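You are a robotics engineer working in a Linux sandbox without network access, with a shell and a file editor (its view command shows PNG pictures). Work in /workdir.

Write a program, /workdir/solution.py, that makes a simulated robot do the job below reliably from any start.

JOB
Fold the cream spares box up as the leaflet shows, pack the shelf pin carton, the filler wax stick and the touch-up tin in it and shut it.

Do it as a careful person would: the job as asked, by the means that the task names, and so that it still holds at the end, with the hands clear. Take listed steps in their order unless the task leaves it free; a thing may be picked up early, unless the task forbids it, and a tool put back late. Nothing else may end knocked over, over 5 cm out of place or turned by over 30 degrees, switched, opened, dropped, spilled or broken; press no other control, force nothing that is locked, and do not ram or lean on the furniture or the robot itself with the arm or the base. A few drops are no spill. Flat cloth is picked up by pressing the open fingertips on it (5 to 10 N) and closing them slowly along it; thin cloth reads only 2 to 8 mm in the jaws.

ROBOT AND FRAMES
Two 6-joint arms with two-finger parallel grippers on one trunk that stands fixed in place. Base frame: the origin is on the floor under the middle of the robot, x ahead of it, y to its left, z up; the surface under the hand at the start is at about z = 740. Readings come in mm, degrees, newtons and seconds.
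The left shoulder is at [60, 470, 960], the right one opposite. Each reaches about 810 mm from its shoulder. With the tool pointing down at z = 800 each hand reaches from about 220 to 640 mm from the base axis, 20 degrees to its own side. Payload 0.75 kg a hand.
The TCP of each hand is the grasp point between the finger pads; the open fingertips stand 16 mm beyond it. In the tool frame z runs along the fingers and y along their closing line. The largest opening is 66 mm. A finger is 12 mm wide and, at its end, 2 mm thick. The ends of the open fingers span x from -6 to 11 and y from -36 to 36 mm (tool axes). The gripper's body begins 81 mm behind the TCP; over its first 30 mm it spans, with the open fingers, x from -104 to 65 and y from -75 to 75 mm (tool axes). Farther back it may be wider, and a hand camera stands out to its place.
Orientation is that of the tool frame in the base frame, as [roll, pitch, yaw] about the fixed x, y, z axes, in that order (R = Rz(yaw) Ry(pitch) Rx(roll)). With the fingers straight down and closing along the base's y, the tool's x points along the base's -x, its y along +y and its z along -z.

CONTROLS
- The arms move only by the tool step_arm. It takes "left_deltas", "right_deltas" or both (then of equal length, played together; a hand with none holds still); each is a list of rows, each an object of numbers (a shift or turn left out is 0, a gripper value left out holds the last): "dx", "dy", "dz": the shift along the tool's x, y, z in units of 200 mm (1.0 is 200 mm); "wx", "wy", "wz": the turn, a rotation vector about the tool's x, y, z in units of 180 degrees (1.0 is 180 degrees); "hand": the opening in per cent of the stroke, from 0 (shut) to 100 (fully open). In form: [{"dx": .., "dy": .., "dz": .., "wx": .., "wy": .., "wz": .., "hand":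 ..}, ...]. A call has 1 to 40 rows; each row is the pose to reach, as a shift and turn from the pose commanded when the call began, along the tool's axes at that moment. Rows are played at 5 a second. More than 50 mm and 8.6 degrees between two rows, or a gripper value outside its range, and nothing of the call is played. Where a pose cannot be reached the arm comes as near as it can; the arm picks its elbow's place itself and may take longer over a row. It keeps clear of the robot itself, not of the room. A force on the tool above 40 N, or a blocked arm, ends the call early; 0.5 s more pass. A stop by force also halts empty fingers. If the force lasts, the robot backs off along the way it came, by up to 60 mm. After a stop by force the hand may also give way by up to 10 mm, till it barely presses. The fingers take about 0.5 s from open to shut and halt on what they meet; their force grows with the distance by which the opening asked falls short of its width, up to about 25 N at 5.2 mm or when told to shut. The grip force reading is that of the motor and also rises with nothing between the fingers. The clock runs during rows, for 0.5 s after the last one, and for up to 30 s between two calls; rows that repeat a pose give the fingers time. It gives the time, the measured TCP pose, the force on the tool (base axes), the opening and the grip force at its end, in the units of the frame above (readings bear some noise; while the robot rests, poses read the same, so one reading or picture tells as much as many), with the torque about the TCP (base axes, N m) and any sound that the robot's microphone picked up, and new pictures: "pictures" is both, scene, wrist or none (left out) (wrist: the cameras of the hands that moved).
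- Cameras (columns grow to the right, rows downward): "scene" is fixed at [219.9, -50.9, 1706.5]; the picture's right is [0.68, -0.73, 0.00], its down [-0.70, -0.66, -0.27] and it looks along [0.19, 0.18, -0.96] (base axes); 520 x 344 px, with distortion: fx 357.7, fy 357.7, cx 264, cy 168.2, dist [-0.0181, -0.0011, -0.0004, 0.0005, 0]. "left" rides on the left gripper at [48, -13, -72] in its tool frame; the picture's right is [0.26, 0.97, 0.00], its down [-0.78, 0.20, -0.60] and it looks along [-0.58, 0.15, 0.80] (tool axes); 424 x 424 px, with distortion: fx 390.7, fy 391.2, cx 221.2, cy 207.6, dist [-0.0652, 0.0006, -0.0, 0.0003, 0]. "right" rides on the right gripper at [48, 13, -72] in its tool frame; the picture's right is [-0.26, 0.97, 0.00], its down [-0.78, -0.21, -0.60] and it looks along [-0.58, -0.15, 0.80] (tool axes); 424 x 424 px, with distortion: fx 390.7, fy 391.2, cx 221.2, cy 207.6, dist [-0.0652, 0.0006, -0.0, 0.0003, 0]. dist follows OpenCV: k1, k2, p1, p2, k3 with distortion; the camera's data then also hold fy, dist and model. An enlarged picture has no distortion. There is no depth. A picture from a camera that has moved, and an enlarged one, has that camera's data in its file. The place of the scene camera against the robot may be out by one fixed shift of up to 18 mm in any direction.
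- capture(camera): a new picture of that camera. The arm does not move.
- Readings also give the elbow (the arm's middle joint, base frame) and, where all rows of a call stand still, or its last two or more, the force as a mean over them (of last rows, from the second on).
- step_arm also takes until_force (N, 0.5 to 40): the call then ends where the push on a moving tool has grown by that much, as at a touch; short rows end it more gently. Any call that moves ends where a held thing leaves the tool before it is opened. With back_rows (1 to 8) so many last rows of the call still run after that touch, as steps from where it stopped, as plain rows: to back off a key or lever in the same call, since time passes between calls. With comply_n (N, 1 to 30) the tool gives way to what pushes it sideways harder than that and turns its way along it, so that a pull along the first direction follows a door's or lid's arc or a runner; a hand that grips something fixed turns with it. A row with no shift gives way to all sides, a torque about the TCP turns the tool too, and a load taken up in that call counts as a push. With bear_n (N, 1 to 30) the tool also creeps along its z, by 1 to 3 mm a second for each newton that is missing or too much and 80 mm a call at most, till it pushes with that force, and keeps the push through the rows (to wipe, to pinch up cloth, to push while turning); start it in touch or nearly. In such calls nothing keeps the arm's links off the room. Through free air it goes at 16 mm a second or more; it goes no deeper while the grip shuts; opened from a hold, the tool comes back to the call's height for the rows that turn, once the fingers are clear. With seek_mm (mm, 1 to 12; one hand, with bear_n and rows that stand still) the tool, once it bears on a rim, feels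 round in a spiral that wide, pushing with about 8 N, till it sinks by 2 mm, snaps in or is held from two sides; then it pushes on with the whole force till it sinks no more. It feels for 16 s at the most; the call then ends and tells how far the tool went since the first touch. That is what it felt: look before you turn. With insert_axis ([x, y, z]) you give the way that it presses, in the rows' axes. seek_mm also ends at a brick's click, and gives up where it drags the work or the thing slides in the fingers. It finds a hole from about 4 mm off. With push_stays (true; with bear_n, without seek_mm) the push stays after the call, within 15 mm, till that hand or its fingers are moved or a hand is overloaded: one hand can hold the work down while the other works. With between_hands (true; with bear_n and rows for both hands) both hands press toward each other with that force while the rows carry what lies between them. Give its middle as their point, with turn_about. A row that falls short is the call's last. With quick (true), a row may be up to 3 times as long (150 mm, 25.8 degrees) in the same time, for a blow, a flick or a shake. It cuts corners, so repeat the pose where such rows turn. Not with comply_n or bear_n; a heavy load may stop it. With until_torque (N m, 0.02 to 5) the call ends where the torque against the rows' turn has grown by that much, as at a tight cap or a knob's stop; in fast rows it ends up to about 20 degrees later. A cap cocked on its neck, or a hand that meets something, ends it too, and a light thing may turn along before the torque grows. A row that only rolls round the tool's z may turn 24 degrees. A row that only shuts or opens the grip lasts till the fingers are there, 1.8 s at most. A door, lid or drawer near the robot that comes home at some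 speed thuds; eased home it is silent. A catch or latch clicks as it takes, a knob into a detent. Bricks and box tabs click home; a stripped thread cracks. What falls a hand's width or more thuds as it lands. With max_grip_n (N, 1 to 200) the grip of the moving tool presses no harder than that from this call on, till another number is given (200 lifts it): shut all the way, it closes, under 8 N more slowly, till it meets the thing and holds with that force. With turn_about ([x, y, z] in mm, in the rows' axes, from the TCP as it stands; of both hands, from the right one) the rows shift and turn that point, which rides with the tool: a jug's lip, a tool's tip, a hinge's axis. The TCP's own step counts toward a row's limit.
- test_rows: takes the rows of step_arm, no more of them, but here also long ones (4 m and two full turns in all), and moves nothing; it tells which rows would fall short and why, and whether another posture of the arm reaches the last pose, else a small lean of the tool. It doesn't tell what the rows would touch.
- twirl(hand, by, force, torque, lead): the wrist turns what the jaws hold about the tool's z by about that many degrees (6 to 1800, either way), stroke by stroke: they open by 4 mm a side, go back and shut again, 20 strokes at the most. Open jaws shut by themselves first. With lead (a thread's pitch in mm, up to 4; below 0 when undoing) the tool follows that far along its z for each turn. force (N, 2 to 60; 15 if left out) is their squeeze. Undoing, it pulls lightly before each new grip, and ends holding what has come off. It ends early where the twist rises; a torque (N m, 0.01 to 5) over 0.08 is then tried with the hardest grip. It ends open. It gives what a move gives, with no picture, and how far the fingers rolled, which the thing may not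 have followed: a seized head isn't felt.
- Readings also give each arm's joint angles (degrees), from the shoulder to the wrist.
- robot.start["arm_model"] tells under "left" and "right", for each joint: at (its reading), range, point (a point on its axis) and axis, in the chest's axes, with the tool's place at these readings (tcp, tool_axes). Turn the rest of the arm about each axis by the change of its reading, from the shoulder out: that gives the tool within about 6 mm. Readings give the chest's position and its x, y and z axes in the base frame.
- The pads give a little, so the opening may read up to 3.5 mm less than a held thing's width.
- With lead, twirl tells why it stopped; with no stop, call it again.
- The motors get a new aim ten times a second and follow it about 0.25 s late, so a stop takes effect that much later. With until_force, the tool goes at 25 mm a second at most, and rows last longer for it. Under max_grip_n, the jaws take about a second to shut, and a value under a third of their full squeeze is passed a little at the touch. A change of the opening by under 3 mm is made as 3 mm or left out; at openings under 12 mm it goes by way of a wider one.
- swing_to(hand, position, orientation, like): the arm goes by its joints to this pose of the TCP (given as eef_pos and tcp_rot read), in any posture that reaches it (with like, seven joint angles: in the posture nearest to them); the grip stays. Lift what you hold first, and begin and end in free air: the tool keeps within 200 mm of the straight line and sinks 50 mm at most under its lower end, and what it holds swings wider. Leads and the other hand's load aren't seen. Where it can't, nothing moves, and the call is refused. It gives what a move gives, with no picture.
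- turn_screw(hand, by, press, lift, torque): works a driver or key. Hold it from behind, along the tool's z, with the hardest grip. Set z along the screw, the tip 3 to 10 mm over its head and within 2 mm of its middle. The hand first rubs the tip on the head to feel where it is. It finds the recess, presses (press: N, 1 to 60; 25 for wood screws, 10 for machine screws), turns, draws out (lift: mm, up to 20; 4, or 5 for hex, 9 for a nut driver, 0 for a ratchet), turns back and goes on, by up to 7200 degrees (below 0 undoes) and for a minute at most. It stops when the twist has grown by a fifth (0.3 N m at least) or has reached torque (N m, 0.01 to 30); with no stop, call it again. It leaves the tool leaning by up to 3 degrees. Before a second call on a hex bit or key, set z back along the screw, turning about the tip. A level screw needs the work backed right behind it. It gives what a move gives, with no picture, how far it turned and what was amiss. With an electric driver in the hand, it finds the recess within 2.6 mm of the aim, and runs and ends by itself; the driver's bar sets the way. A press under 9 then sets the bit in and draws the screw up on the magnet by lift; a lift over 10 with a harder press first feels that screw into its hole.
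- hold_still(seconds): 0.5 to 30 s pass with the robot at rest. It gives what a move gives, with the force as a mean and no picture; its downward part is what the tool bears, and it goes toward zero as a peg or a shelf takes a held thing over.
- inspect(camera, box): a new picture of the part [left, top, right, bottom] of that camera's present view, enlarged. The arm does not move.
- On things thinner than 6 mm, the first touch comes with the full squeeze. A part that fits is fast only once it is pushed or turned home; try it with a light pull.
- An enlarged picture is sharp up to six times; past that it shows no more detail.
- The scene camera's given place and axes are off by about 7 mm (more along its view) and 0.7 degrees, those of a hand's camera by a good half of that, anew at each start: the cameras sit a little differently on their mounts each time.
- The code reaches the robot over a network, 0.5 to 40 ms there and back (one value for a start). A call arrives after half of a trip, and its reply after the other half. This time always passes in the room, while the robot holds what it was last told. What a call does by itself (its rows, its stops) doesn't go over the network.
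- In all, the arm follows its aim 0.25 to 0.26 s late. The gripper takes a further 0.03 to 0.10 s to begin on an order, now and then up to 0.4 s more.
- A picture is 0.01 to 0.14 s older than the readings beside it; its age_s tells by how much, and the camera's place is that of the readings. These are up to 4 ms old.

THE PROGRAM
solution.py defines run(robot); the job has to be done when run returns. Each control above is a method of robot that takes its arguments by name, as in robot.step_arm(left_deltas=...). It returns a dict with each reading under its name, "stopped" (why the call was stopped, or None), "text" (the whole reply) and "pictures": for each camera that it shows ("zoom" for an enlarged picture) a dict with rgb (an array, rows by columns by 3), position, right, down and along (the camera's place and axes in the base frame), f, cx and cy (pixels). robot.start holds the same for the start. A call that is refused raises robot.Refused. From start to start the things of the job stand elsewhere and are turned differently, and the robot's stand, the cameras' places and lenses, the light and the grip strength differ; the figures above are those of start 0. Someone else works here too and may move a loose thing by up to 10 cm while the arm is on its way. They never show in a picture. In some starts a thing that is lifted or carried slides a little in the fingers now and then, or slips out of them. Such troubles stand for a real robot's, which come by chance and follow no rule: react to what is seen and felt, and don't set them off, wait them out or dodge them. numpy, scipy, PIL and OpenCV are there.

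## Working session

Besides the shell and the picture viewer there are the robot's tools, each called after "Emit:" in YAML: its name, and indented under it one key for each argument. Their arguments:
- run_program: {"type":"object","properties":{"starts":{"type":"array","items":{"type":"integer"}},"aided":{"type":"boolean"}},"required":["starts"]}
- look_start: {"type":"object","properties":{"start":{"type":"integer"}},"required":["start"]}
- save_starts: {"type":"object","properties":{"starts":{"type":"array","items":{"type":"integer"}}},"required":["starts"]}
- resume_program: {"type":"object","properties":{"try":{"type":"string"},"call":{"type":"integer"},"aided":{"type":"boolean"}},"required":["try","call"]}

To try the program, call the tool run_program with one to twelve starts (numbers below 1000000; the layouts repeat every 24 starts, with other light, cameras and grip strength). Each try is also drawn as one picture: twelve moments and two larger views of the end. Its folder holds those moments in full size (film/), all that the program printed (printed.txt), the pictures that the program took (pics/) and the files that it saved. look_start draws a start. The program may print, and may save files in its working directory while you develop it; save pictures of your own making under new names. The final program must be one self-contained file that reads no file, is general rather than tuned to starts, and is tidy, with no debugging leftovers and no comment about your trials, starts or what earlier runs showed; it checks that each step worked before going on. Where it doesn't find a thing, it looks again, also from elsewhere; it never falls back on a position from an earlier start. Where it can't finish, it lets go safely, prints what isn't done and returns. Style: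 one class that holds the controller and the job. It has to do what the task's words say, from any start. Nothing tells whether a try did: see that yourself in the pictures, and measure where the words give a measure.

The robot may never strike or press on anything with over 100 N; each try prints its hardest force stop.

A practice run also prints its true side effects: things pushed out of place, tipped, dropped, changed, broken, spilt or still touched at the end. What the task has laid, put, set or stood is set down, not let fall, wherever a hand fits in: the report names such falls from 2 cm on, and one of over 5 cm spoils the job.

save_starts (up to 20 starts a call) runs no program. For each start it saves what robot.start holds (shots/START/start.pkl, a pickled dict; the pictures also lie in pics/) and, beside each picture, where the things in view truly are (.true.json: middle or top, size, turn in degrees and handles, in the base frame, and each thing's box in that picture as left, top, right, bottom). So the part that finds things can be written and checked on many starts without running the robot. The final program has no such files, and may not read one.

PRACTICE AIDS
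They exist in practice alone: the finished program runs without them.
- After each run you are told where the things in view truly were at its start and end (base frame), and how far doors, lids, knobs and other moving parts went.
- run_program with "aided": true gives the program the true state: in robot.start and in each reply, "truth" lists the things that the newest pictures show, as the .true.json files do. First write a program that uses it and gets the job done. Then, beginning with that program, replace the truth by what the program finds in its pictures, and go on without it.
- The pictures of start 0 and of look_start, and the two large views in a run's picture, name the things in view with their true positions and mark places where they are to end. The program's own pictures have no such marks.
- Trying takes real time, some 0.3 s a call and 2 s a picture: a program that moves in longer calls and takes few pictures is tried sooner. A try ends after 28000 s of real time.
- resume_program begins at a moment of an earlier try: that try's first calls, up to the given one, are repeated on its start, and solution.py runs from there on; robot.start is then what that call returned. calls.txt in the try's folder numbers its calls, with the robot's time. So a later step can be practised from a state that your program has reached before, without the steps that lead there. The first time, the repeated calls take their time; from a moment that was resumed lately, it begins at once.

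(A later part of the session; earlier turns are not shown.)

```bash
cd /workdir && cat dev/parts/5_sight.py dev/parts/6_things.py dev/parts/8_run.py
```

```text
    # ---- calibration
    def find_blank(self):
        """Matches the flat blank's outline in the scene camera's picture."""
        picture = self.look("scene")
        step, low, high, half = 4.0, vec(-200, -700), vec(950, 700), 80
        flat = top_view(picture, self.scene_fix @ camera_pose(picture), pose((TABLE + CARD) * Z), low, high, step)
        best = -np.inf
        for yaw in range(-180, 180, 3):
            shape = np.zeros((2 * half + 1, 2 * half + 1), np.float32)
            cv2.fillPoly(shape, [(OUTLINE @ turn(Z, yaw)[:2, :2].T / step + half).round().astype(np.int32)], 1)
            inside, outside = shape - cv2.erode(shape, np.ones((9, 9))), cv2.dilate(shape, np.ones((9, 9))) - shape
            scores = cv2.matchTemplate(flat[..., 1].astype(np.float32), inside / inside.sum() - outside / outside.sum(),
                                       cv2.TM_CCORR)
            _, score, _, at = cv2.minMaxLoc(scores)
            if score > best:
                best, self.box = score, pose((*(low + step * (np.array(at) + half)), TABLE), turn(Z, yaw))

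    def face(self, hand, target, heading, roll=0.0, pitch=0.0, distance=320.0):
        """Turns a hand's camera on a place on the table, if the arm can."""
        g = SIDE[hand]
        rotation = turn(Z, g * heading) @ turn(X, g * roll) @ turn(Y, -pitch) @ axes(-Z, -X)
        camera = pose(rotation=rotation) @ inv(TIP) @ self.mount[hand]
        tip = pose(target - distance * camera[:3, 2] - camera[:3, 3], rotation)
        tip[0, 3], tip[2, 3] = np.clip(tip[0, 3], 250, 540), max(tip[2, 3], TABLE + 90)
        joints = solve(hand, tip @ inv(TIP))
        if not (230 < stretch(hand, tip @ inv(TIP)) < 585 and 20 < joints[4] < 120 and abs(joints[5]) < 170):
            return False
        try:
            self.swing(hand, tip)
        except self.robot.Refused:
            return False
        return True

    def photograph_blank(self, hand):
        """Pictures of the blank from well-spread directions, each with the joints' readings."""
        shots = []
        for heading, roll, pitch, u, v, distance in ((5, -18, 0, 30, 40, 330), (10, 20, 12, 60, 20, 250),
                                                     (55, 0, -20, 50, 30, 340), (70, -28, 12, 50, 60, 260),
                                                     (95, 28, 10, 50, 30, 330), (135, 0, 0, 40, 60, 280),
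                                                     (110, -20, 15, 110, 0, 230), (30, 0, 20, 130, 20, 220)):
            if any(self.face(hand, apply(self.box, (SIDE[hand] * (u + 90 * (1 - ease)), v, 0)),
                             heading, roll * ease, pitch * ease, distance) for ease in np.linspace(1, 0, 6)):
                shots.append((self.joints(hand), self.look(hand)))
        self.park(hand)
        return shots

    def calibrate(self):
        """Finds the joints' offsets, the cameras' mounts and the blank's place from pictures of the blank."""
        sights, brightest = [], {}
        for hand in SIDE:
            shots, fitted = self.photograph_blank(hand), []
            images = [grey(picture) for _, picture in shots]
            brightest[hand] = shots[0][1], np.max(images, 0)
            fingers = brightest[hand][1] < 0.6 * split_level(np.concatenate(images))[0]
            hidden = cv2.dilate(fingers.astype(np.uint8), np.ones((9, 9))) > 0
            for joints, picture in shots:
                camera = aim_camera(picture, inv(self.box) @ camera_pose(picture), hidden)
                camera, information = refine_camera(picture, camera, hidden, (30, 20, 12, 8, 5, 3, 3))
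                if information is not None:
                    spread = inv(information + 1e-6 * np.eye(6)) + np.diag([0.3, 0.3, 0.3, 0.06, 0.06, 0.06]) ** 2
                    sights.append((hand, joints, camera, np.linalg.cholesky(inv(spread)).T))
                    fitted.append((picture, camera))
            if len(fitted) < 3:
                raise Failed(f"the {hand} camera did not make out the blank")
            self.tint[hand] = card_tint(fitted)
        box, mounts, edges, finger_sights = self.box, dict(self.mount), finger_edges(66), {}

        def adopt(x):
            self.box = nudge(box, vec(*x[:3], 0, 0, x[3]))
            for hand, own in zip(SIDE, np.split(x[4:], 2)):
                self.offset[hand] = own[:6].copy()
                self.mount[hand] = nudge(mounts[hand], own[6:12])
                self.tilt[hand] = nudge(pose(shoulder(hand)), vec(0, 0, 0, *own[12:], 0)) @ pose(-shoulder(hand))

        def misfit(x):
            adopt(x)
            errors = [x / np.r_[30, 30, 1, 5, ARM_ERRORS, ARM_ERRORS]]
            for hand, joints, camera, weight in sights:
                gap = inv(self.box @ camera) @ self.tilt[hand] @ forward(hand, joints + self.offset[hand]) @ self.mount[hand]
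                errors.append(weight @ np.r_[gap[:3, 3], rotvec(gap[:3, :3])])
            for hand, (target, normal, ok) in finger_sights.items():
                seen = project(brightest[hand][0], self.mount[hand], edges[:, 0])
                errors.append(((seen - target) * normal).sum(1)[ok] / 1.5)
            return np.concatenate(errors)

        fit = least_squares(misfit, np.zeros(4 + 2 * len(ARM_ERRORS)), loss="soft_l1", f_scale=2)
        for reach in (14, 4):
            adopt(fit.x)
            for hand, (picture, image) in brightest.items():
                finger_sights[hand] = find_edges(picture, image, self.mount[hand], edges, reach, 10)
            fit = least_squares(misfit, fit.x, loss="soft_l1", f_scale=2)
        self.log("cal", fit.cost, len(sights), fit.x)  # DEV
        if fit.cost > 150:
            adopt(0 * fit.x)
            raise Failed("the pictures of the blank disagree")
        adopt(fit.x)

    def scene_camera(self):
        """The scene camera's place in the frame of the flat blank, and its enlarged picture of the blank."""
        self.find_blank()
        picture = self.look("scene", apply(self.box, BLANK_EDGES[:, 0]))
        camera, information = refine_camera(picture, inv(self.box) @ camera_pose(picture), grey(picture) < 0, (12, 8, 5, 3, 3))
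        if information is None:
            raise Failed("the scene camera did not make out the blank")
        return camera, picture

    def survey(self):
        """Calibrates all cameras and both arms on the blank, which has to stay where it is meanwhile."""
        for hand in SIDE:
            self.park(hand)
        camera, picture = self.scene_camera()
        before = camera_pose(picture) @ inv(camera)
        self.calibrate()
        box, (camera, picture) = self.box, self.scene_camera()
        if abs(apply(camera_pose(picture) @ inv(camera) - before, BLANK_EDGES[:, 0])[:, :2]).max() > 4:
            raise Failed("the blank has moved")
        self.box, self.scene_fix = box, box @ camera @ inv(camera_pose(picture))
        self.far = apply(box, BLANK_EDGES[:, 0])[:, 0].max() + 40
        self.tint["scene"] = card_tint([(picture, camera)])

    def is_surveyed(self):
        return "scene" in self.tint

    # ---- sight
    def locate(self, *names):
        """Finds the box anew, and the angles of the named creases."""
        for moved in (False, True):
            points = np.vstack([apply(self.box @ frame, RIMS[name]) + 110 * moved * way
                                for name, frame in panel_poses(self.angles).items() for way in (X, -X, Y, -Y)])
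            views = [self.view(camera, points) for camera in ("scene", *SIDE) if self.grip.get(camera, 66) > 15]
            box, angles, misfit = fit_box(views, self.box, self.angles, names, moved)
            self.fitted(views, box, angles, names, misfit)  # DEV
            if misfit < 0.06:
                self.box, self.angles = box, angles
                return
        raise Failed("the box does not look as it should")

    def thing(self, name):
        """Where a thing was last seen, in the box's frame."""
        return inv(self.box) @ self.things[name]

    def spot_thing(self, name, camera, middle, half, least=0.25):
        """Seeks a thing on the table, within half of middle, in a new picture."""
        frame = pose((*middle[:2], self.box[2, 3]))
        view = self.view(camera, apply(frame, lattice((-half, -half, 0), (half, half, 0), half)))
        hidden = (sketch(view, self.box, panel_poses(self.angles)) > 0) | (view["uncovered"] == 0)
        place, score = match_thing(view, name, frame, (half, half), hidden)
        self.matched(name, camera, place, score)  # DEV
        if score > least:
            self.things[name] = place
        return score > least

    def find_thing(self, name):
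        """Seeks a thing where it last was, then all over the table with the arms away, then with the hands' cameras."""
        if name in self.things and self.spot_thing(name, "scene", self.things[name][:, 3], 70, 0.4):
            return
        for hand in SIDE:
            self.park(hand)
        found = any(self.spot_thing(name, "scene", (430, y), 280) for y in (250, -250))
        for hand, x, y in product(SIDE, (260, 420, 580), (380, 240)):
            spot = vec(x, -y * SIDE[hand], TABLE)
            if not found and self.face(hand, spot, 60):
                found = self.spot_thing(name, hand, spot, 160)
                self.park(hand)
        self.rest()
        if not found:
            raise Failed(f"the {name} is nowhere to be seen")

    def free_spots(self, spots):
        """Those places where the scene camera shows nothing bright on the table."""
        view = self.view("scene", spots)
        clutter = (1 - view["wood"]) * (view["rgb"].max(2) > 120)
        around = project(view, view["camera"], spots[:, None] + lattice((-45, -45, 0), (45, 45, 0), 5))
        return spots[sample(clutter, around, mode="constant").mean(1) < 0.1]

    # ---- moving the things
    def room(self, hand, tip, opening, obstacles):
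        """How much a fingertip pose has to spare, in mm or degrees, in each respect that limits it."""
        points = apply(tip, np.vstack([GRIPPER_BODY, finger_points(opening, range(0, 60, 8))]))
        tcp, (x, _, z) = self.box @ tip @ inv(TIP), apply(self.box, points).T
        joints, reach = solve(hand, tcp), stretch(hand, tcp)
        return np.r_[585 - reach, reach - 190, joints - JOINT_LOW - 5, JOINT_HIGH - joints - 5, joints[4] - 15,
                     np.maximum(x - 182, z - 840).min(),
                     (max(self.far, tcp[0, 3] + 40) + 0.7 * (z - TABLE) - x).min(),
                     3 * (obstacles.query(points, distance_upper_bound=30)[0].min() - 1)]

    def plan_transfer(self, name, places, slants):
        """The hand, its hold on the thing, its opening and the place that leave the most room, if any will do."""
        others = [other for other in self.things if other != name and norm(self.thing(other)[:2, 3]) > 100]
        cloud = np.vstack([apply(frame, panel_points(panel)) for panel, frame in panel_poses(self.angles).items()]
                          + [apply(self.thing(other), thing_points(other)) for other in others])
        obstacles, width = cKDTree(cloud[cloud[:, 2] > CARD]), THINGS[name][0][1]
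        least, best = np.inf, None
        for hand, heading, (tilt, cant), slack in product(SIDE, range(0, 360, 30 if is_round(name) else 180), slants, (24, 10)):
            opening = min(width + slack, 66)
            hold = standing((2.5 if cant else 4) * Z, point(heading, 90 - tilt, 180) @ turn(X, cant), opening)
            taking = np.r_[self.room(hand, self.thing(name) @ hold, opening, obstacles), slack - 8, 20 - abs(cant),
                           5 * (13 - hold[2, 3])]
            for place in places if taking.min() > 0 else []:
                place = place @ pose(rotation=turn(Z, -heading))
                room = np.r_[taking, self.room(hand, place @ hold, width + 4, obstacles)]
                cost = np.exp(-room / 10).sum() + norm((place - self.thing(name))[:3, 3]) / 1000
                if room.min() > 0 and cost < least:
                    least, best = cost, (hand, hold, opening, place)
        return best

    def has_stayed(self, name, hand):
        """Looks at a thing with the hand's camera, and tells whether it is about where it was last seen."""
        seen = self.things[name]
        if not self.spot_thing(name, hand, seen[:, 3], 130):
            self.withdraw(hand)
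            self.find_thing(name)
            return False
        now = self.things[name]
        self.things[name] = now = pose(now[:3, 3], seen[:3, :3] if is_round(name) else
                                       axes(Z, now[:3, 0] * np.sign(now[:3, 0] @ seen[:3, 0])))
        return abs(apply(now - seen, [30 * X, -30 * X])).max() < 12

    def transfer(self, name, places, slants):
        """Takes a thing to the handiest of these places, if there is a way to."""
        for _ in range(4):
            plan = self.plan_transfer(name, places, slants)
            if plan is None:
                return False
            hand, hold, opening, place = plan
            self.hover(hand, self.thing(name) @ hold @ pose(20 * X), 80)
            if self.has_stayed(name, hand):
                self.move(hand, pose(60 * Z) @ self.thing(name) @ hold, pose(25 * Z) @ self.thing(name) @ hold)
                if self.has_stayed(name, hand):
                    self.carry(name, hand, self.thing(name) @ hold, opening, place @ hold)
                    self.things[name] = self.box @ place
                    return True
            self.withdraw(hand)
        raise Failed(f"the {name} was not where it had been seen")

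    def carry(self, name, hand, start, opening, end):
        """Grips a thing gently at one fingertip pose and sets it down at another; on trouble it is put back."""
        width = THINGS[name][0][1]
        self.move(hand, self.at(hand), pose(24 * Z) @ start, grip=opening)
        self.move(hand, start, speed=40)
        self.move(hand, start, start, start, grip=0, max_grip_n=8)
        if abs(self.opening(hand) - width) > 7:
            raise Failed(f"the fingers missed the {name}")
        self.load[hand] = width
        lift = pose((80 if max(self.angles.values()) > 10 else 28) * Z)
        try:
            self.move(hand, lift @ start, speed=100)
            self.travel(hand, self.gate(hand, lift @ end) if norm(end[:2, 3]) < 100 else lift @ end)
            self.move(hand, lift @ end, pose(8 * Z) @ end, speed=110)
            self.move(hand, pose(-Z) @ end, speed=20)
        except Failed:
            if self.opening(hand) > width - 8:
                self.hover(hand, start, (lift @ start)[2, 3])
                self.move(hand, start, speed=40)
            raise
        finally:
            self.load[hand] = 0.0
        self.shift(hand, grip=width + 4, max_grip_n=200)
        self.shift(hand, 20 * Z, speed=50)

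    def work_area(self):
        """The outlines that the blank will cover on its way, each with the margin to be kept round it."""
        def hull(*frames):
            return cv2.convexHull(np.vstack([OUTLINE @ f[:2, :2].T + f[:2, 3] for f in frames]).astype(np.float32))

        return [(hull(square(FLAT_X), square(FRONT_X)), 45)] + [
            (hull(blend(self.box, square(FLAT_X), share)), 0) for share in np.linspace(0.2, 1, 5)]

    def space_at(self, name, frame):
        """How far a thing at this frame is from being in the way."""
        corners = cv2.convexHull(apply(frame, thing_points(name))[:, :2].astype(np.float32))[:, 0]
        return min(-cv2.pointPolygonTest(outline, corner.tolist(), True) - margin
                   for outline, margin in self.work_area() for corner in corners)

    def set_aside(self, name):
        side, places = "left" if self.things[name][1, 3] > 0 else "right", []
        others = [frame[:3, 3] for other, frame in self.things.items() if other != name]
        for spot in self.free_spots(lattice((330, 300, TABLE), (530, 420, TABLE), 40) * vec(1, -SIDE[side], 1)):
            frames = [pose(spot, turn(Z, yaw) @ axes(Z, spot - shoulder(side))) for yaw in (-90, 90)]
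            if self.space_at(name, frames[0]) > 15 and all(norm(spot - o) > 100 for o in others):
                places += [inv(self.box) @ frame for frame in frames]
        if not self.transfer(name, places, list(product((-40, -20, 0, 20, 40), (-15, 0, 15)))):
            raise Failed(f"there is no way to move the {name}")

    def is_clear(self, name):
        self.locate()
        for other in THINGS:
            if other == name or other not in self.things:
                self.find_thing(other)
        return self.space_at(name, self.things[name]) > 0

    def pack(self, name):
        if not self.transfer(name, [pose((THINGS[name][1], 4, CARD), turn(Z, 90))], [(18, 0)]):
            self.set_aside(name)

    def is_packed(self, name):
        self.locate()
        view = self.view("scene", apply(self.box, RIMS["base"]))
        place, score = match_thing(view, name, self.box @ pose(CARD * Z), (70, 36))
        self.matched(name, "box", place, score)  # DEV
        return score > 0.1

    # ---- the job
    def steps(self):
        """Each step's name, what does it and what tells that it is done."""
        def crease(name, least, action, *arguments):
            return "fold the " + name, partial(action, *arguments), partial(self.is_bent, name, least)

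        def slide(x):
            return "slide the box into reach", partial(self.carry_by_ear, x), partial(self.is_square, x, 9)

        straighten = "straighten the box", self.carry_tray, partial(self.is_square, TRAY_X, 14)
        return [("find the blank", self.survey, self.is_surveyed),
                *[("move aside the " + n, partial(self.set_aside, n), partial(self.is_clear, n)) for n in THINGS],
                ("lay the blank square", self.drag_blank, partial(self.is_square, FLAT_X)),
                *[crease(hand + " back ear", 78, self.crease_back_ear, hand) for hand in SIDE],
                crease("back wall", 40, self.crease_back_wall),
                slide(FRONT_X),
                crease("front wall", 76, self.crease_front_wall),
                *[crease(hand + " front ear", 78, self.crease_front_ear, hand) for hand in SIDE],
                slide(TRAY_X),
                *[(f"lock the {h} side", partial(self.fold_side, h), partial(self.is_locked, h)) for h in SIDE],
                straighten,
                *[("pack the " + n, partial(self.pack, n), partial(self.is_packed, n)) for n in THINGS],
                crease("tuck flap", 48, self.crease_tuck),
                *[crease(hand + " lid wing", 80, self.crease_wing, hand) for hand in SIDE],
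                straighten,
                ("tuck the lid in", self.lower_lid, self.is_tucked_in),
                ("press the lid shut", self.press_lid, self.is_shut)]

    def attempt(self, name, action, done):
        for _ in range(5):
            try:
                if done():
                    return
                action()
                self.rest()
            except (Failed, self.robot.Refused) as trouble:
                print(f"Trouble while trying to {name}: {trouble}")
                self.let_go()
        if not done():
            raise Failed("could not " + name)

    def work(self):
        steps = self.steps()
        try:
            while steps:
                self.attempt(*steps[0])
                steps.pop(0)
        except (Failed, self.robot.Refused) as trouble:
            self.let_go()
            print(f"Stopped: {trouble}. Not done: {'; '.join(step[0] for step in steps)}.")
        else:
            print("The box is folded, packed and shut.")


def run(robot):
    BoxPacker(robot).work()
```

```bash
cd /workdir && cat dev/parts/7_fold.py
```

```text
    # ---- moving the box
    def is_square(self, x, slack=6.0):
        self.locate()
        gap = inv(self.box) @ square(x)
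        return norm(gap[:2, 3]) < slack and abs(rotvec(gap[:3, :3])[2]) < slack / 3

    def drag_blank(self):
        """Slides the flat blank under both hands till it lies square before the robot."""
        gap, tips, paths = inv(self.box) @ square(FLAT_X), {}, {}
        gap[2, 3] = 0
        for hand, g in SIDE.items():
            self.press(hand, vec(g * 112, 84, CARD), gap[:3, :3] @ lean(hand, 10, 60), 12)
            tips[hand] = self.at(hand)
        count = int(max(norm(apply(gap, tip[:3, 3]) - tip[:3, 3]) for tip in tips.values()) / 12) + 2
        for hand, tip in tips.items():
            way = [pose(apply(blend(np.eye(4), gap, s), tip[:3, 3]), tip[:3, :3]) for s in np.linspace(0, 1, count)]
            pull = 5 * unit(way[-1][:3, 3] - way[-2][:3, 3])
            paths[hand] = self.line(hand, *way, way[-1], push=pull - 12 * Z)
        self.play(paths)
        self.play({hand: self.line(hand, self.at(hand), pose(15 * Z) @ self.at(hand), push=0 * Z) for hand in SIDE})
        self.box = self.box @ gap

    def carry_box(self, hand, x):
        """Slides the box by what this hand pinches till it lies square."""
        gap = inv(self.box) @ square(x)
        gap[2, 3] = 0
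        self.move(hand, gap @ self.at(hand), speed=80)
        self.box = self.box @ gap

    def ear_grip(self, wall, lag):
        ear = panel_pose("right back ear", {"back wall": wall, "right back ear": 90})
        return pose(apply(ear, (36, 27, 0)), turn(X, wall - lag) @ axes(-Z, -Y))

    def take_back_ear(self, lag):
        tip = self.ear_grip(self.angles["back wall"], lag)
        self.hover("right", tip, 100)
        self.move("right", pose(30 * Z) @ tip, grip=36)
        self.move("right", tip, speed=60)
        self.pinch("right", "right back ear")
        self.angles["right back ear"] = 90

    def carry_by_ear(self, x):
        self.take_back_ear(self.angles["back wall"] - 4)
        self.carry_box("right", x)
        self.shift("right", grip=30)

    @contextmanager
    def holding_front_wall(self, hand, force=12.0):
        """The inner finger stays close to the wall, and the gripper's body clear of the lid."""
        tip = pose((15 * SIDE[hand], -54, 11), lean(hand, 90, 90, 90))
        way = [pose(step) @ tip for step in ((0, -45, 62), (0, -25, 62), (0, -25, 5))]
        self.hover(hand, way[0], way[0][2, 3])
        self.move(hand, *way[1:], grip=66, speed=100)
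        try:
            self.move(hand, pose(-12 * Y) @ tip, tip, grip=[34, 10], speed=40)
            self.pinch(hand, "front wall")
            self.shift(hand, push=-force * Z)
            self.locate()
            yield
        finally:
            self.shift(hand, push=0 * Z)
            self.shift(hand, grip=20)
            self.move(hand, way[2], grip=[66], speed=30)
            self.move(hand, way[1], way[0], speed=100)

    def carry_tray(self):
        with self.holding_front_wall("right", 0):
            self.carry_box("right", TRAY_X)

    # ---- creasing
    def slope(self, name):
        return np.degrees(np.arccos(np.clip(panel_pose(name, self.angles)[2, 2], -1, 1)))

    def is_bent(self, name, least):
        self.locate(name)
        return self.angles[name] > least

    def pry(self, hand, name, edge, rotation, top, force):
        """Raises a flat flap by friction on its edge; edge(angle) is the frame of that edge, x outward."""
        points = finger_points(22) @ rotation.T
        points = points[points[:, 2] < points[:, 2].min() + 1]
        ahead = points @ edge(0)[:3, 0]
        contact = points[ahead < ahead.min() + 0.3].mean(0)
        contact[2] = points[:, 2].min() + CARD / 2

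        def place(angle, out, up=0.0):
            return pose(apply(edge(angle), (out, 0, 0)) - contact + up * Z, rotation)

        def push(angle, share=1.0):
            return edge(angle)[:3, :3] @ vec(-force, 0, share * crease_force(name, angle, panel_length(name)))

        self.move(hand, place(0, 10, 25), place(0, 8, 7), grip=22)
        self.move(hand, place(0, 5, 1), place(0, 3), speed=15)
        sink = np.clip(self.tip(hand)[2, 3] - place(0, 3)[2, 3], -0.5, 2.5)
        self.move(hand, place(0, -1.5, -sink), speed=12)
        holder = OTHER[hand]
        hold = self.push[holder] @ self.box[:3, :3]
        self.play({hand: self.line(hand, self.at(hand), push=push(0) - 1.5 * Z),
                   holder: self.line(holder, self.at(holder), push=hold - 0.45 * push(0))})
        angles = np.r_[1.5, 3, 4.5, 6, np.linspace(8, top, int(top / 6) + 1)]
        self.move(hand, *[place(a, -1.5) for a in angles], push=list(map(push, angles)))
        self.wait(6)
        angles = top * np.linspace(1, 0.45, 5)
        self.move(hand, *[place(a, -1.5) for a in angles], push=[push(a, 2 * a / top - 1) for a in angles])
        self.play({hand: self.line(hand, place(angles[-1], 0), place(angles[-1], 10), push=0 * Z, speed=40),
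                   holder: self.line(holder, self.at(holder), push=hold)})

    def raise_flap(self, hand, name, edge, rotation, tops, force):
        self.hover(hand, pose(edge(0)[:3, 3], rotation), 80)
        self.locate()
        for top in tops * 3 if self.slope(name) < 15 else []:
            self.pry(hand, name, edge, rotation, top, force)
            self.locate(name)
            if self.slope(name) > 8:
                return
        if self.slope(name) <= 8:
            raise Failed(f"the {name} would not lift")

    def sweep(self, hand, name, edge, rotation, start, top, overlap=10, effort=1.0):
        """Folds a raised flap on to top with the shut fingertips, holds it there and lets it spring back."""
        lever = (panel_length(name) - overlap + 1) / effort

        def place(angle, out=0.0):
            tip = touch(edge(angle) @ pose(out * X), rotation(angle), overlap)
            tip[2, 3] = max(tip[2, 3], standing(Z, rotation(angle))[2, 3])
            return tip

        def force(angle, share=1.0):
            return edge(angle)[:3, :3] @ vec(-3 if angle < 50 else 0, 0, crease_force(name, angle, lever)) * share

        self.move(hand, place(start - 6, 18), grip=0)
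        self.move(hand, place(start - 6), place(start), speed=50)
        angles = np.linspace(start, top, int((top - start) / 9) + 2)
        self.move(hand, *map(place, angles), push=[force(a) for a in angles])
        self.wait(8)
        angles = np.linspace(top, 0.45 * top, int(top / 20) + 1)
        self.move(hand, *map(place, angles), push=[force(a, max(2 * a / top - 1.3, 0)) for a in angles])

    def crease_back_ear(self, hand):
        name, holder = hand + " back ear", OTHER[hand]
        edge = rim(name, 25 * SIDE[hand])
        self.press(holder, vec(30 * SIDE[holder], 80, CARD), lean(holder, 55, 60))
        self.raise_flap(hand, name, edge, lean(hand, 0, 76, -90), [45], 11)
        self.sweep(hand, name, edge, lambda a: lean(hand, 0, 60, -90), self.angles[name], 170)

    def lift_back_wall(self, top, lag):
        """Stands the back wall up by its right ear, and keeps hold of it."""
        self.take_back_ear(lag)
        self.move("right", *[self.ear_grip(a, lag) for a in np.linspace(self.angles["back wall"], top, 12)], push=-9 * Z)
        self.angles["back wall"] = top

    def crease_back_wall(self):
        """The wrist cannot turn the whole way with one grip, so it takes two."""
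        self.press("left", vec(-45, 10, CARD), lean("left", 45, 60))
        for top in (72, 87):
            self.locate("back wall")
            self.lift_back_wall(top, top - 41)
            self.wait(8)
            self.move("right", *[self.ear_grip(a, top - 41) for a in top * np.linspace(0.9, 0.55, 5)], push=0 * Z)
            self.shift("right", grip=30)
            self.shift("right", 45 * Z)
            self.angles["back wall"] = 0.52 * top

    def crease_front_wall(self):
        edge = rim("front wall", -65)
        self.press("right", vec(-48, 0, CARD), lean("right", -20, 52, -28), 22)
        self.raise_flap("left", "front wall", edge, point(90, 73, 90), [11, 50], 12)
        self.unpress("right")
        self.press("right", vec(-20, 22, CARD), lean("right", -16, 67, -48), 22, 30)
        self.locate()
        first, last = pose(rotation=point(90, 72, 90)), pose(rotation=turn(Y, -45) @ point(90, 93, 89))
        self.sweep("left", "front wall", edge, lambda a: blend(first, last, np.interp(a, (40, 120), (0, 1)))[:3, :3],
                   self.angles["front wall"], 146)
        self.angles.update({hand + " front ear": -11 for hand in SIDE})

    def crease_front_ear(self, hand):
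        name, holder = hand + " front ear", OTHER[hand]
        edge, start = rim(name, -20 * SIDE[hand], {"front wall": 86}), self.angles[name] - 9

        def rotation(angle):
            return turn(np.cross(edge(angle)[:3, 2], Z), 22) @ lean(hand, 45, 90)

        self.press(holder, vec(125 * SIDE[holder], 0, CARD), lean(holder, 10, 55))
        self.locate()
        self.hover(hand, touch(edge(start - 7), rotation(start)), 90)
        self.sweep(hand, name, edge, rotation, start, 158)
        edge, upright = rim("front wall", 60 * SIDE[hand]), turn(X, 20) @ lean(hand, 45, 90)
        self.hover(hand, touch(edge(65), upright), 80)
        self.move(hand, touch(edge(65), upright), touch(edge(90), upright), speed=50, push=[0 * Y, 2 * Y])
        self.move(hand, touch(edge(75), upright), push=0 * Y)

    # ---- the sides
    def crease_side(self, hand):
        name, holder = hand + " inner wall", OTHER[hand]

        def edge(outer, rolled):
            return pose(-5 * Y) @ panel_pose(name, side_angles(hand, outer, rolled)) @ pose(panel_length(name) * X)

        self.press(holder, vec(32 * SIDE[holder], -6, CARD), lean(holder, 30, 71, 75))
        if self.slope(name) < 55:
            self.raise_flap(hand, name, lambda a: edge(0, a), lean(hand, 0, 78, -90), [45], 11)
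            self.sweep(hand, name, lambda a: edge(np.clip(a - 30, 0, 90), a - np.clip(a - 30, 0, 90)),
                       lambda a: lean(hand, 0, np.interp(a, (40, 100), (55, 42)), -90), self.slope(name), 135, 20, 0.4)
            self.shift(hand, 30 * SIDE[hand] * X)

    def roll_side(self, hand):
        """One fingertip rolls the inner wall over the ears while the other backs the outer wall; then they pinch."""
        name, g = hand + " inner wall", SIDE[hand]
        tips, grips, pushes = [], [], []
        for angle in np.r_[np.arange(70, 180, 10), np.arange(180, 241, 6)]:
            outer = min(angle - 30, 90)
            wall = panel_pose(name, side_angles(hand, outer, angle - outer))
            rotation = turn(X, 10) @ lean(hand, 0, np.interp(angle, (190, 240), (78, 90)), 90)
            contact = apply(wall, (40, 0, -CARD / 2)) - 9 * Y
            grips.append(min(94.7 - g * contact[0] + np.interp(angle, (120, 165, 185), (60, 14, 0)), 62))
            tips.append(pose(contact + grips[-1] / 2 * rotation[:, 1] * np.sign(g * rotation[0, 1]), rotation))
            pushes.append(wall[:3, 2] * np.interp(angle, (80, 150), (0, 2.5)))
        self.travel(hand, pose(35 * g * X) @ tips[0])
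        self.locate(hand + " outer wall", name)
        self.move(hand, pose(15 * g * X) @ tips[0], tips[0], grip=62)
        self.move(hand, *tips, grip=grips, push=pushes)
        self.angles.update({crease: angle for crease, angle in TRAY.items() if not crease.startswith(OTHER[hand])})

    def pinch_side(self, hand):
        """Pinches the double wall near its foot and rocks the fingers, which draws the tabs down into their slots."""
        def straddle(opening, rock=-4.0):
            return pose((SIDE[hand] * (94.7 - max(opening, 10) / 2), -5, 9), turn(X, 10) @ lean(hand, 0, 90 + rock, 90))

        self.move(hand, straddle(34), grip=[34], push=0 * Z, speed=40)
        for _ in range(3):
            self.move(hand, straddle(24), straddle(14), straddle(0), grip=[24, 14, 0])
            if not 6.5 < self.opening(hand) < 11:
                raise Failed(f"the {hand} wall did not close round its ears")
            self.shift(hand, push=-14 * Z)
            self.move(hand, *[straddle(0, rock) for rock in np.linspace(-2.5, 5, 6)])
            self.shift(hand, push=0 * Z)
            self.shift(hand, grip=24)
            if self.clicks >= 2:
                return

    def seat_side(self, hand):
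        """Presses on the wall's top, at other places too unless both tabs have clicked into the base."""
        for v in (-22, -10, -32):
            self.press(hand, vec(SIDE[hand] * 88, v, 64.5), turn(X, 10) @ lean(hand, 15, 90), 22, 85)
            self.unpress(hand)
            if self.clicks >= 2:
                self.pressed.add(hand)
                return

    def is_locked(self, hand):
        self.locate(hand + " outer wall")
        return hand in self.pressed and self.angles[hand + " outer wall"] > 80

    def fold_side(self, hand):
        self.crease_side(hand)
        if hand == "left":
            self.unpress("right")
            self.lift_back_wall(88, 54)
        self.clicks = 0
        self.roll_side(hand)
        self.pinch_side(hand)
        self.seat_side(hand)
        if hand == "left":
            self.shift("right", push=0 * Z)
            self.shift("right", grip=16)

    # ---- the lid
    def crease_tuck(self):
        def grip(angle, out=0.0):
            flap = panel_pose("tuck flap", {**TRAY, "tuck flap": angle})
            return flap @ pose((29, 54 + out, 0), turn(Z, -15) @ axes(-Y, X))

        start = self.angles["tuck flap"]
        with self.holding_front_wall("right"):
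            self.hover("left", grip(start, 100), grip(start)[2, 3])
            self.move("left", grip(start, 40), grip(start), grip=60, speed=80)
            self.pinch("left", "tuck flap")
            self.move("left", *map(grip, np.linspace(start, 112, 17)))
            self.wait(8)
            self.move("left", *map(grip, np.linspace(112, 64, 8)))
            self.move("left", grip(64), grip(64), grip(64, 100), grip=25)

    def crease_wing(self, hand):
        """One fingertip folds the wing over while the other backs the lid."""
        name, rotation = hand + " lid wing", lean(hand, 0, 28)

        def rows(angles):
            points = [apply(panel_pose(name, {**TRAY, name: a}), (41, 0, -CARD / 2)) for a in angles]
            grips = [np.clip(56.5 - p[1] + np.interp(a, (75, 110), (18, 0)), 0, 62) for a, p in zip(angles, points)]
            return [pose((p[0], p[1] + g / 2, 114), rotation) for p, g in zip(points, grips)], grips

        with self.holding_front_wall(OTHER[hand]):
            tips, grips = rows(np.linspace(0, 153, 18))
            self.hover(hand, pose((50 * SIDE[hand], 25, 0)) @ tips[0], 114)
            self.move(hand, self.at(hand), self.at(hand), pose(25 * Y) @ tips[0], grip=grips[0])
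            self.move(hand, *tips, grip=grips)
            self.wait(8)
            tips, grips = rows(np.linspace(145, 75, 8))
            self.move(hand, *tips, grip=grips)
            self.shift(hand, 70 * SIDE[hand] * X)

    def lower_lid(self):
        """The open fingers straddle the lid's front edge and bend the tuck flap in while they lower the lid."""
        tips, grips, pushes, start = [], [], [], np.clip(self.angles["lid"], 0, 44)
        for lid, tuck in [(start, a) for a in range(55, 105, 8)] + [(a, 114) for a in np.linspace(start + 4, 76, 19)]:
            angles = {**TRAY, "lid": lid, "tuck flap": tuck}
            top, flap = panel_pose("lid", angles), panel_pose("tuck flap", angles)
            rotation = point(90, np.interp(lid, (0, 48, 76), (72, 86, 58)), 90)
            across = rotation[:, 1] * np.sign(rotation[1, 1])
            contact = apply(flap, (32, 20, -CARD / 2))
            span = (apply(top, (0, 0, -CARD / 2)) - contact) @ top[:3, 2] / (across @ top[:3, 2])
            grips.append(span + np.interp(lid - start, (0, 12), (10, 0)))
            tips.append(pose(contact + grips[-1] / 2 * across, rotation))
            pushes.append(np.interp(tuck, (60, 110), (0, 4)) * flap[:3, 2]
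                          + np.interp(lid - start, (0, 20), (0, 5)) * top[:3, 2])
        self.press("right", vec(90.5, 0, 64), lean("right", 0, 45, -90), 22, 85)
        self.locate()
        self.hover("left", tips[0], tips[0][2, 3] + 25)
        self.move("left", *tips, grip=grips, push=pushes)
        heel = contact + grips[-1] * across
        way = [pose(heel - s * 8 * Z, point(90, 58 + 32 * s, 90)) for s in np.linspace(0, 1, 5)[1:]]
        self.move("left", *[t @ pose(-grips[-1] / 2 * across @ rotation) for t in way], push=-6 * Z)
        self.shift("left", 40 * Z, push=0 * Z)
        self.withdraw("left")
        self.angles.update({"lid": 80, "tuck flap": 95})

    def is_tucked_in(self, least=60):
        flaps = "tuck flap", "left lid wing", "right lid wing"
        self.locate("lid", *flaps)
        return self.angles["lid"] > least and self.angles[flaps[0]] > 75 and all(self.angles[name] > 45 for name in flaps)

    def press_lid(self):
        self.press("left", vec(-20, -35, 63), point(90, 80, 90), 12)
        self.wait(10)
        if self.tip("left")[2, 3] > 69:
            raise Failed("the lid did not go down")
        self.pressed.add("lid")

    def is_shut(self):
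        return self.is_tucked_in(84) and "lid" in self.pressed
```

```bash
cd /workdir && cat dev/harness.py dev/build.sh dev/data.py dev/l.sh dev/g.sh
```

```text
"""Dev only: logging, records, checkpoints, truth-based sight."""
import pickle, time, os, glob, traceback, sys
from lib import true_box
from job import *
SHORT={'back wall':'BW','front wall':'FW','left back ear':'LBE','left front ear':'LFE','right back ear':'RBE','right front ear':'RFE','left inner wall':'LI','right inner wall':'RI','left wall top':'LT','right wall top':'RT','left outer wall':'LO','right outer wall':'RO','lid':'LID','tuck flap':'TUCK','left lid wing':'LW','right lid wing':'RW'}
def where(n=3): return '/'.join([f.name for f in traceback.extract_stack() if f.filename.endswith('job.py') and f.name not in('work','attempt','move','shift','play','call','look','__enter__','__exit__','<listcomp>')][-n:])
class Harness(BoxPacker):
    stop_after=None; tries=9
    def __init__(s,robot):
        s._f=open('log.txt','w'); s._t0=time.time(); s._rec=[]; s._moves=[]; s.n=0; s._truth=None; s.known={}; s.items={}; s.step=0; s.raw_box=None
        if not robot.start.get('pictures'): robot.start['pictures']=pickle.load(open(f"/workdir/shots/{int(os.getcwd().split('_start')[-1].split('_')[0])%24}/start.pkl",'rb'))['pictures']
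        super().__init__(robot); s.note(robot.start); s.resumed=None
        if robot.start.get('clock',0)>0:
            key=s._key(robot.start); fs=sorted(glob.glob(f'/workdir/runs/*/ck_*_{key}.pkl'))
            if not fs:
                st=os.getcwd().split('_start')[-1].split('_')[0]
                fs=sorted(glob.glob(f'/workdir/runs/*_start{st}/ck_*.pkl'),key=lambda f:(-round(abs(float(f.split('_')[-2])-robot.start['clock']),0),f))
            s.__dict__.update(pickle.load(open(fs[-1],'rb'))); s.resumed=fs[-1]; s.log('resumed',fs[-1],key)
    def _key(s,r): return f"{r['clock']:.1f}_{round(r['left_eef_pos'][0])}"
    def log(s,*a):
        np.set_printoptions(precision=1,suppress=True,linewidth=250)
        print(f"[{s.n} {s.readings.get('clock',0):.0f}s]",*[round(float(x),2) if isinstance(x,(float,np.floating)) else x for x in a],file=s._f,flush=True)
    def note(s,r):
        t=r.get('truth')
        if not t: return
        s._truth=t; s.known.update({x['name'][17:]:x['now'] for x in t if 'now' in x}); s.items.update({x['name']:x for x in t if x['name'] in THINGS})
        b=[x for x in t if x['name']=='cream spares box']
        if b: s.raw_box=true_box(t,all(abs(a)<2 for a in s.known.values())); s.btilt=b[0]['tilt']
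    def true_box(s): return s.gauge@s.raw_box
    def true_thing(s,n): x=s.items[n]; return s.gauge@pose((*x['centre'][:2],x['foot_top_z'][0]),turn(Z,x['yaw']))
    def call(s,control,**k):
        try: r=super().call(control,**k)
        except s.robot.Refused as e: s.n+=1; s.log('! REFUSED',control,where(),e); raise
        s.n+=1; s.note(r)
        if r.get('stopped'): s.log('! STOPPED',where(),r['stopped'])
        ex=[l for l in r['text'].split('\n') if not l.startswith(('left_','right_','chest','clock','taken','stops so far')) and 'times; it has' not in l and 'joints allow' not in l and (r.get('stopped') or '##') not in l]
        if ex: s.log('! text:',where(),ex)
        for c,p in (r.get('pictures') or {}).items():
            s._rec.append(dict(n=s.n,cam=k.get('camera',c),pic=p,known=dict(s.known),items=dict(s.items),raw_box=s.raw_box,gauge=getattr(s,'gauge',None),angles=dict(s.angles),things=dict(s.things),read={a:b for a,b in s.readings.items() if a not in('pictures','text','truth','arm_model')},box=s.box.copy(),offset=dict(s.offset),tilt=dict(s.tilt),tint=dict(s.tint),mount=dict(s.mount),scene_fix=s.scene_fix.copy(),tag=getattr(s,'tag',None),where=where(),step=s.step))
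        return r
    def play(s,paths,**k):
        a0=dict(s.known); b0=s.raw_box; start={h:(s.goal[h],0,s.grip[h]) for h in SIDE}
        try: return super().play(paths,**k)
        finally:
            s._moves.append(dict(n=s.n,where=where(),box=s.box.copy(),paths={h:[start[h]]+list(paths.get(h,[])) for h in SIDE},a0=a0,a1=dict(s.known)))
            o=[]
            for h in paths:
                T=s.tip(h); o+=[h[0],T[:3,3],'e',T[:3,3]-s.at(h)[:3,3],'F',(s.box[:3,:3].T@s.readings[h+'_force']).round().astype(int),'w',s.opening(h)]
            o+=[f'{SHORT[k]}={v:.0f}' for k,v in s.known.items() if abs(v-a0.get(k,0))>1.2]
            if b0 is not None:
                D=inv(b0)@s.raw_box
                if norm(D[:2,3])>1.5 or abs(D[1,0])>.012 or s.btilt>1: o+=['BOXMOVE',D[:2,3],rotvec(D[:3,:3])[2],'tilt',s.btilt]
            s.log(' .',where(),*o)
    def attempt(s,name,action,done):
        count=[0]
        def act():
            count[0]+=1
            if count[0]>s.tries: raise KeyError('dev: too many tries')
            s.log('DO',name,count[0])
            try: action()
            except Exception as e: s.log('! FAIL',repr(e)[:200],[f'{x.name}:{x.lineno}' for x in traceback.extract_tb(e.__traceback__)][1:]); raise
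        a0=dict(s.known); super().attempt(name,act,done); s.step+=1
        if count[0]:
            s.checkpoint(); s.log('DONE',s.step,name,'x',count[0],*[f'{SHORT[k]}={v:.0f}' for k,v in s.known.items() if abs(v-a0.get(k,0))>1.5],'box',s.box[:2,3],rotvec(s.box[:3,:3])[2])
    def checkpoint(s):
        r=s.call('hold_still',seconds=0.5)
        pickle.dump({k:v for k,v in s.__dict__.items() if not k.startswith('_') and k not in('robot','readings')},open(f'ck_{s.n}_s{s.step}_{s._key(r)}.pkl','wb'))
    def survey(s):
        super().survey()
        if s.raw_box is not None: s.gauge=s.box@inv(s.raw_box); s.log('gauge',apply(s.gauge,s.raw_box[:3,3])-s.raw_box[:3,3],rotvec(s.gauge[:3,:3]))
    def locate(s,*names): s.tag=('locate',s.n,names); super().locate(*names); s.tag=None
    def spot_thing(s,name,*a):
        s.tag=('spot',s.n,name); r=super().spot_thing(name,*a); s.tag=None; return r
    def fitted(s,views,box,a,names,misfit):
        if s.raw_box is None: D=inv(s.box)@box; return s.log('  V',where(2),f'mis={misfit:.3f}','moved',D[:2,3],rotvec(D[:3,:3])[2],*[f"{SHORT[n]}={a[n]:.0f}" for n in a if n in names or abs(a[n]-s.angles[n])>2])
        D=inv(s.true_box())@box; e=np.r_[D[:2,3],rotvec(D[:3,:3])[2]]; K=s.known
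        bad=[n for n in a if abs(a[n]-K[n])>(7 if n in names or n in('lid','front wall','back wall') else 22)]
        s.log('? V' if bad or abs(e[:2]).max()>2.5 or abs(e[2])>1 or misfit>.025 else '  V',where(2),f'mis={misfit:.3f}',e,*[f"{SHORT[n]}={a[n]:.0f}/{K[n]:.0f}" for n in a if n in names or n in bad])
    def matched(s,name,camera,place,score):
        if name not in s.items: return s.log('  T',name,camera,score,place[:2,3])
        D=inv(s.true_thing(name))@place; e=np.r_[D[:2,3],0 if is_round(name) else (rotvec(D[:3,:3])[2]+90)%180-90]; hit=score>(.1 if camera=='box' else .25)
        s.log('? T' if hit and abs(e).max()>6 or not hit and (camera!='box' or abs(e).max()<50) else '  T',name,camera,score,e)
    def steps(s): return super().steps()[s.step:s.stop_after]
    def main(s,f=None):
        try: (f or s.work)()
        except Exception as e: s.log('! CRASH',traceback.format_exc(limit=-2))
        [pickle.dump(s._rec[i:i+25],open(f'rec{i//25:03}.pkl','wb')) for i in range(0,len(s._rec),25)]; pickle.dump(s._moves,open('moves.pkl','wb')); s.log('END step',s.step,'real time',time.time()-s._t0,'cpu',time.process_time())
#!/bin/bash
cd /workdir/dev && cat parts/[1-8]_*.py > job.py && python3 -c "import job"
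import sys,glob,pickle
sys.path.insert(0,'/workdir/dev')
from job import *
from harness import SHORT
def recs(run,start): return sum([pickle.load(open(f,'rb')) for f in sorted(glob.glob(f'/workdir/runs/{run}_start{start}/rec*.pkl'))],[])
def groups(run,start,kind='locate'):
    G={}
    for r in recs(run,start):
        if r['tag'] and r['tag'][0]==kind: G.setdefault(r['tag'],[]).append(r)
    return list(G.values())
def cam_of(r):
    if r['cam']=='scene': return r['scene_fix']@camera_pose(r['pic'])
    h=r['cam']; R=r['read']; t=pose(R[h+'_eef_pos'],Rotation.from_euler('xyz',R[h+'_tcp_rot'],degrees=True).as_matrix())
    return r.get('tilt',{h:np.eye(4)})[h]@forward(h,solve(h,t,np.delete(R[h+'_joint angles'],2))+r['offset'][h])@r['mount'][h]
def tbox(r): return r['gauge']@r['raw_box']
def draw(r,cam,box,angles,col=(0,255,0),im=None,k=1):
    if im is None: im=cv2.resize(r['pic']['rgb'],None,fx=k,fy=k,interpolation=cv2.INTER_CUBIC)
    for n in PANELS:
        o=PANELS[n][2]; o=np.vstack([np.linspace(a,b,5)[:-1] for a,b in zip(o,np.roll(o,-1,0))])
        px=(project(r['pic'],cam,apply(box@panel_pose(n,angles),o))+.5)*k-.5
        cv2.polylines(im,[(np.clip(px,-3000,3000)*8).astype(np.int32)],True,col,1,cv2.LINE_AA,3)
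    return im
def sheet(ims,cols,h=300,name='a'):
    ims=[cv2.resize(i,None,fx=h/max(i.shape[:2]),fy=h/max(i.shape[:2]),interpolation=cv2.INTER_AREA) for i in ims]
    W=np.zeros((h*((len(ims)+cols-1)//cols),h*cols,3),np.uint8)
    for k,i in enumerate(ims): W[k//cols*h:k//cols*h+i.shape[0],k%cols*h:k%cols*h+i.shape[1]]=i if i.ndim==3 else i[...,None]
    cv2.imwrite(f'/workdir/tmp/{name}.png',W[...,::-1])
def label(im,t):
    im=im.copy(); cv2.putText(im,t,(5,int(28*max(im.shape)/500)),0,.8*max(im.shape)/500,(0,255,255),2); return im
def view_of(q,tint=None):
    c=cam_of(q); h=q['cam']; tint=tint or q['tint']
    return balanced(q['pic'],c,tint[h],() if h=='scene' else np.split(apply(c@inv(q['mount'][h])@TIP,finger_points(q['read'][h+'_gripper_width'],(0,65))),2))
#!/bin/bash
N=$(ls /workdir/runs | tail -1 | cut -c1-3); for D in $(ls -dv /workdir/runs/${3:-$N}_*); do echo == $D; grep -E "${2:-.}" $D/log.txt | cut -c1-${1:-220}; done
#!/bin/bash
# g.sh run start from to [width]
awk -v a=$3 -v b=$4 '{n=substr($1,2)+0} n>=a&&n<=b' /workdir/runs/$1_start$2/log.txt | sed -E 's/ +/ /g; s/\[ /[/g; s/ \]/]/g; s/ [0-9]+s\] \.?/]/; s/[a-z_]+\/([a-z_]+\/[a-z_]+)/\1/' | cut -c1-${5:-190} | head -${6:-45}
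```

```bash
cd /workdir/dev && ./l.sh 200 '! (STOP)' 054 | head -40; ./l.sh 200 '! (STOP)' 052 | head -30
```

```text
== /workdir/runs/054_start0
[611 957s] ! STOPPED fold_side/seat_side/pinch_side stopped in row 7 (right hand): the held thing left the tool; the commanded pose is now the measured one
== /workdir/runs/054_start1
[598 880s] ! STOPPED fold_side/seat_side/pinch_side stopped in row 5 (left hand): the held thing left the tool; the commanded pose is now the measured one
[612 912s] ! STOPPED fold_side/seat_side/pinch_side stopped in row 10 (left hand): the force on the tool passed its limit at 43 N (the readings are from after the stop); the commanded pose is now the 
[646 972s] ! STOPPED fold_side/seat_side/pinch_side stopped in row 3 (left hand): the force on the tool passed its limit at 40 N (the readings are from after the stop); the commanded pose is now the m
[679 1034s] ! STOPPED fold_side/roll_side stopped in row 21 (left hand): the force on the tool passed its limit at 40 N (the readings are from after the stop); the commanded pose is now the measured o
== /workdir/runs/054_start2
== /workdir/runs/054_start8
[601 903s] ! STOPPED fold_side/seat_side/pinch_side stopped in row 5 (left hand): the held thing left the tool; the commanded pose is now the measured one
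== /workdir/runs/054_start12
[612 898s] ! STOPPED fold_side/seat_side/pinch_side stopped in row 7 (left hand): the held thing left the tool; the commanded pose is now the measured one
== /workdir/runs/054_start13
[507 753s] ! STOPPED fold_side/seat_side/pinch_side stopped in row 5 (left hand): the held thing left the tool; the commanded pose is now the measured one
[521 785s] ! STOPPED fold_side/seat_side/pinch_side stopped in row 10 (left hand): the force on the tool passed its limit at 44 N (the readings are from after the stop); the commanded pose is now the 
[554 844s] ! STOPPED fold_side/roll_side stopped in row 19 (left hand): the force on the tool passed its limit at 40 N (the readings are from after the stop); the commanded pose is now the measured on
[587 905s] ! STOPPED fold_side/roll_side stopped in row 18 (left hand): the force on the tool passed its limit at 40 N (the readings are from after the stop); the commanded pose is now the measured on
== /workdir/runs/054_start19
[623 884s] ! STOPPED fold_side/seat_side/pinch_side stopped in row 8 (left hand): the force on the tool passed its limit at 57 N (the readings are from after the stop); the commanded pose is now the m
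== /workdir/runs/054_start22
[634 974s] ! STOPPED fold_side/seat_side/pinch_side stopped in row 7 (left hand): the held thing left the tool; the commanded pose is now the measured one
[696 1093s] ! STOPPED fold_side/seat_side/pinch_side stopped in row 5 (right hand): the held thing left the tool; the commanded pose is now the measured one
[710 1125s] ! STOPPED fold_side/seat_side/pinch_side stopped in row 10 (right hand): the force on the tool passed its limit at 47 N (the readings are from after the stop); the commanded pose is now th
[713 1130s] ! STOPPED let_go/withdraw stopped in row 6 (left hand): the force on the tool passed its limit at 40 N (the readings are from after the stop) (hand on the other arm); the commanded pose is
[802 1242s] ! STOPPED holding_front_wall/hover/travel stopped in row 2 (right hand): the force on the tool passed its limit at 56 N (the readings are from after the stop) (hand on the other arm); the 
== /workdir/runs/052_start0
[401 616s] ! STOPPED fold_side/crease_side/press stopped in row 6 (right hand): the force on the tool passed its limit at 40 N (the readings are from after the stop); the commanded pose is now the mea
== /workdir/runs/052_start1
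[642 1009s] ! STOPPED pack/transfer stopped in row 4 (left hand): the held thing left the tool; the commanded pose is now the measured one
== /workdir/runs/052_start2
[426 674s] ! STOPPED fold_side/crease_side/press stopped in row 4 (right hand): the force on the tool passed its limit at 40 N (the readings are from after the stop); the commanded pose is now the mea
[450 715s] ! STOPPED fold_side/roll_side stopped in row 16 (left hand): the force on the tool passed its limit at 40 N (the readings are from after the stop); the commanded pose is now the measured on
[478 767s] ! STOPPED fold_side/roll_side stopped in row 3 (left hand): the force on the tool passed its limit at 40 N (the readings are from after the stop); the commanded pose is now the measured one
== /workdir/runs/052_start5
== /workdir/runs/052_start9
== /workdir/runs/052_start14
== /workdir/runs/052_start19
[451 667s] ! STOPPED fold_side/crease_side/sweep stopped in row 3 (left hand): the force on the tool passed its limit at 52 N (the readings are from after the stop); the commanded pose is now the meas
[471 698s] ! STOPPED fold_side/crease_side/sweep stopped in row 3 (left hand): the force on the tool passed its limit at 55 N (the readings are from after the stop); the commanded pose is now the meas
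== /workdir/runs/052_start20
```

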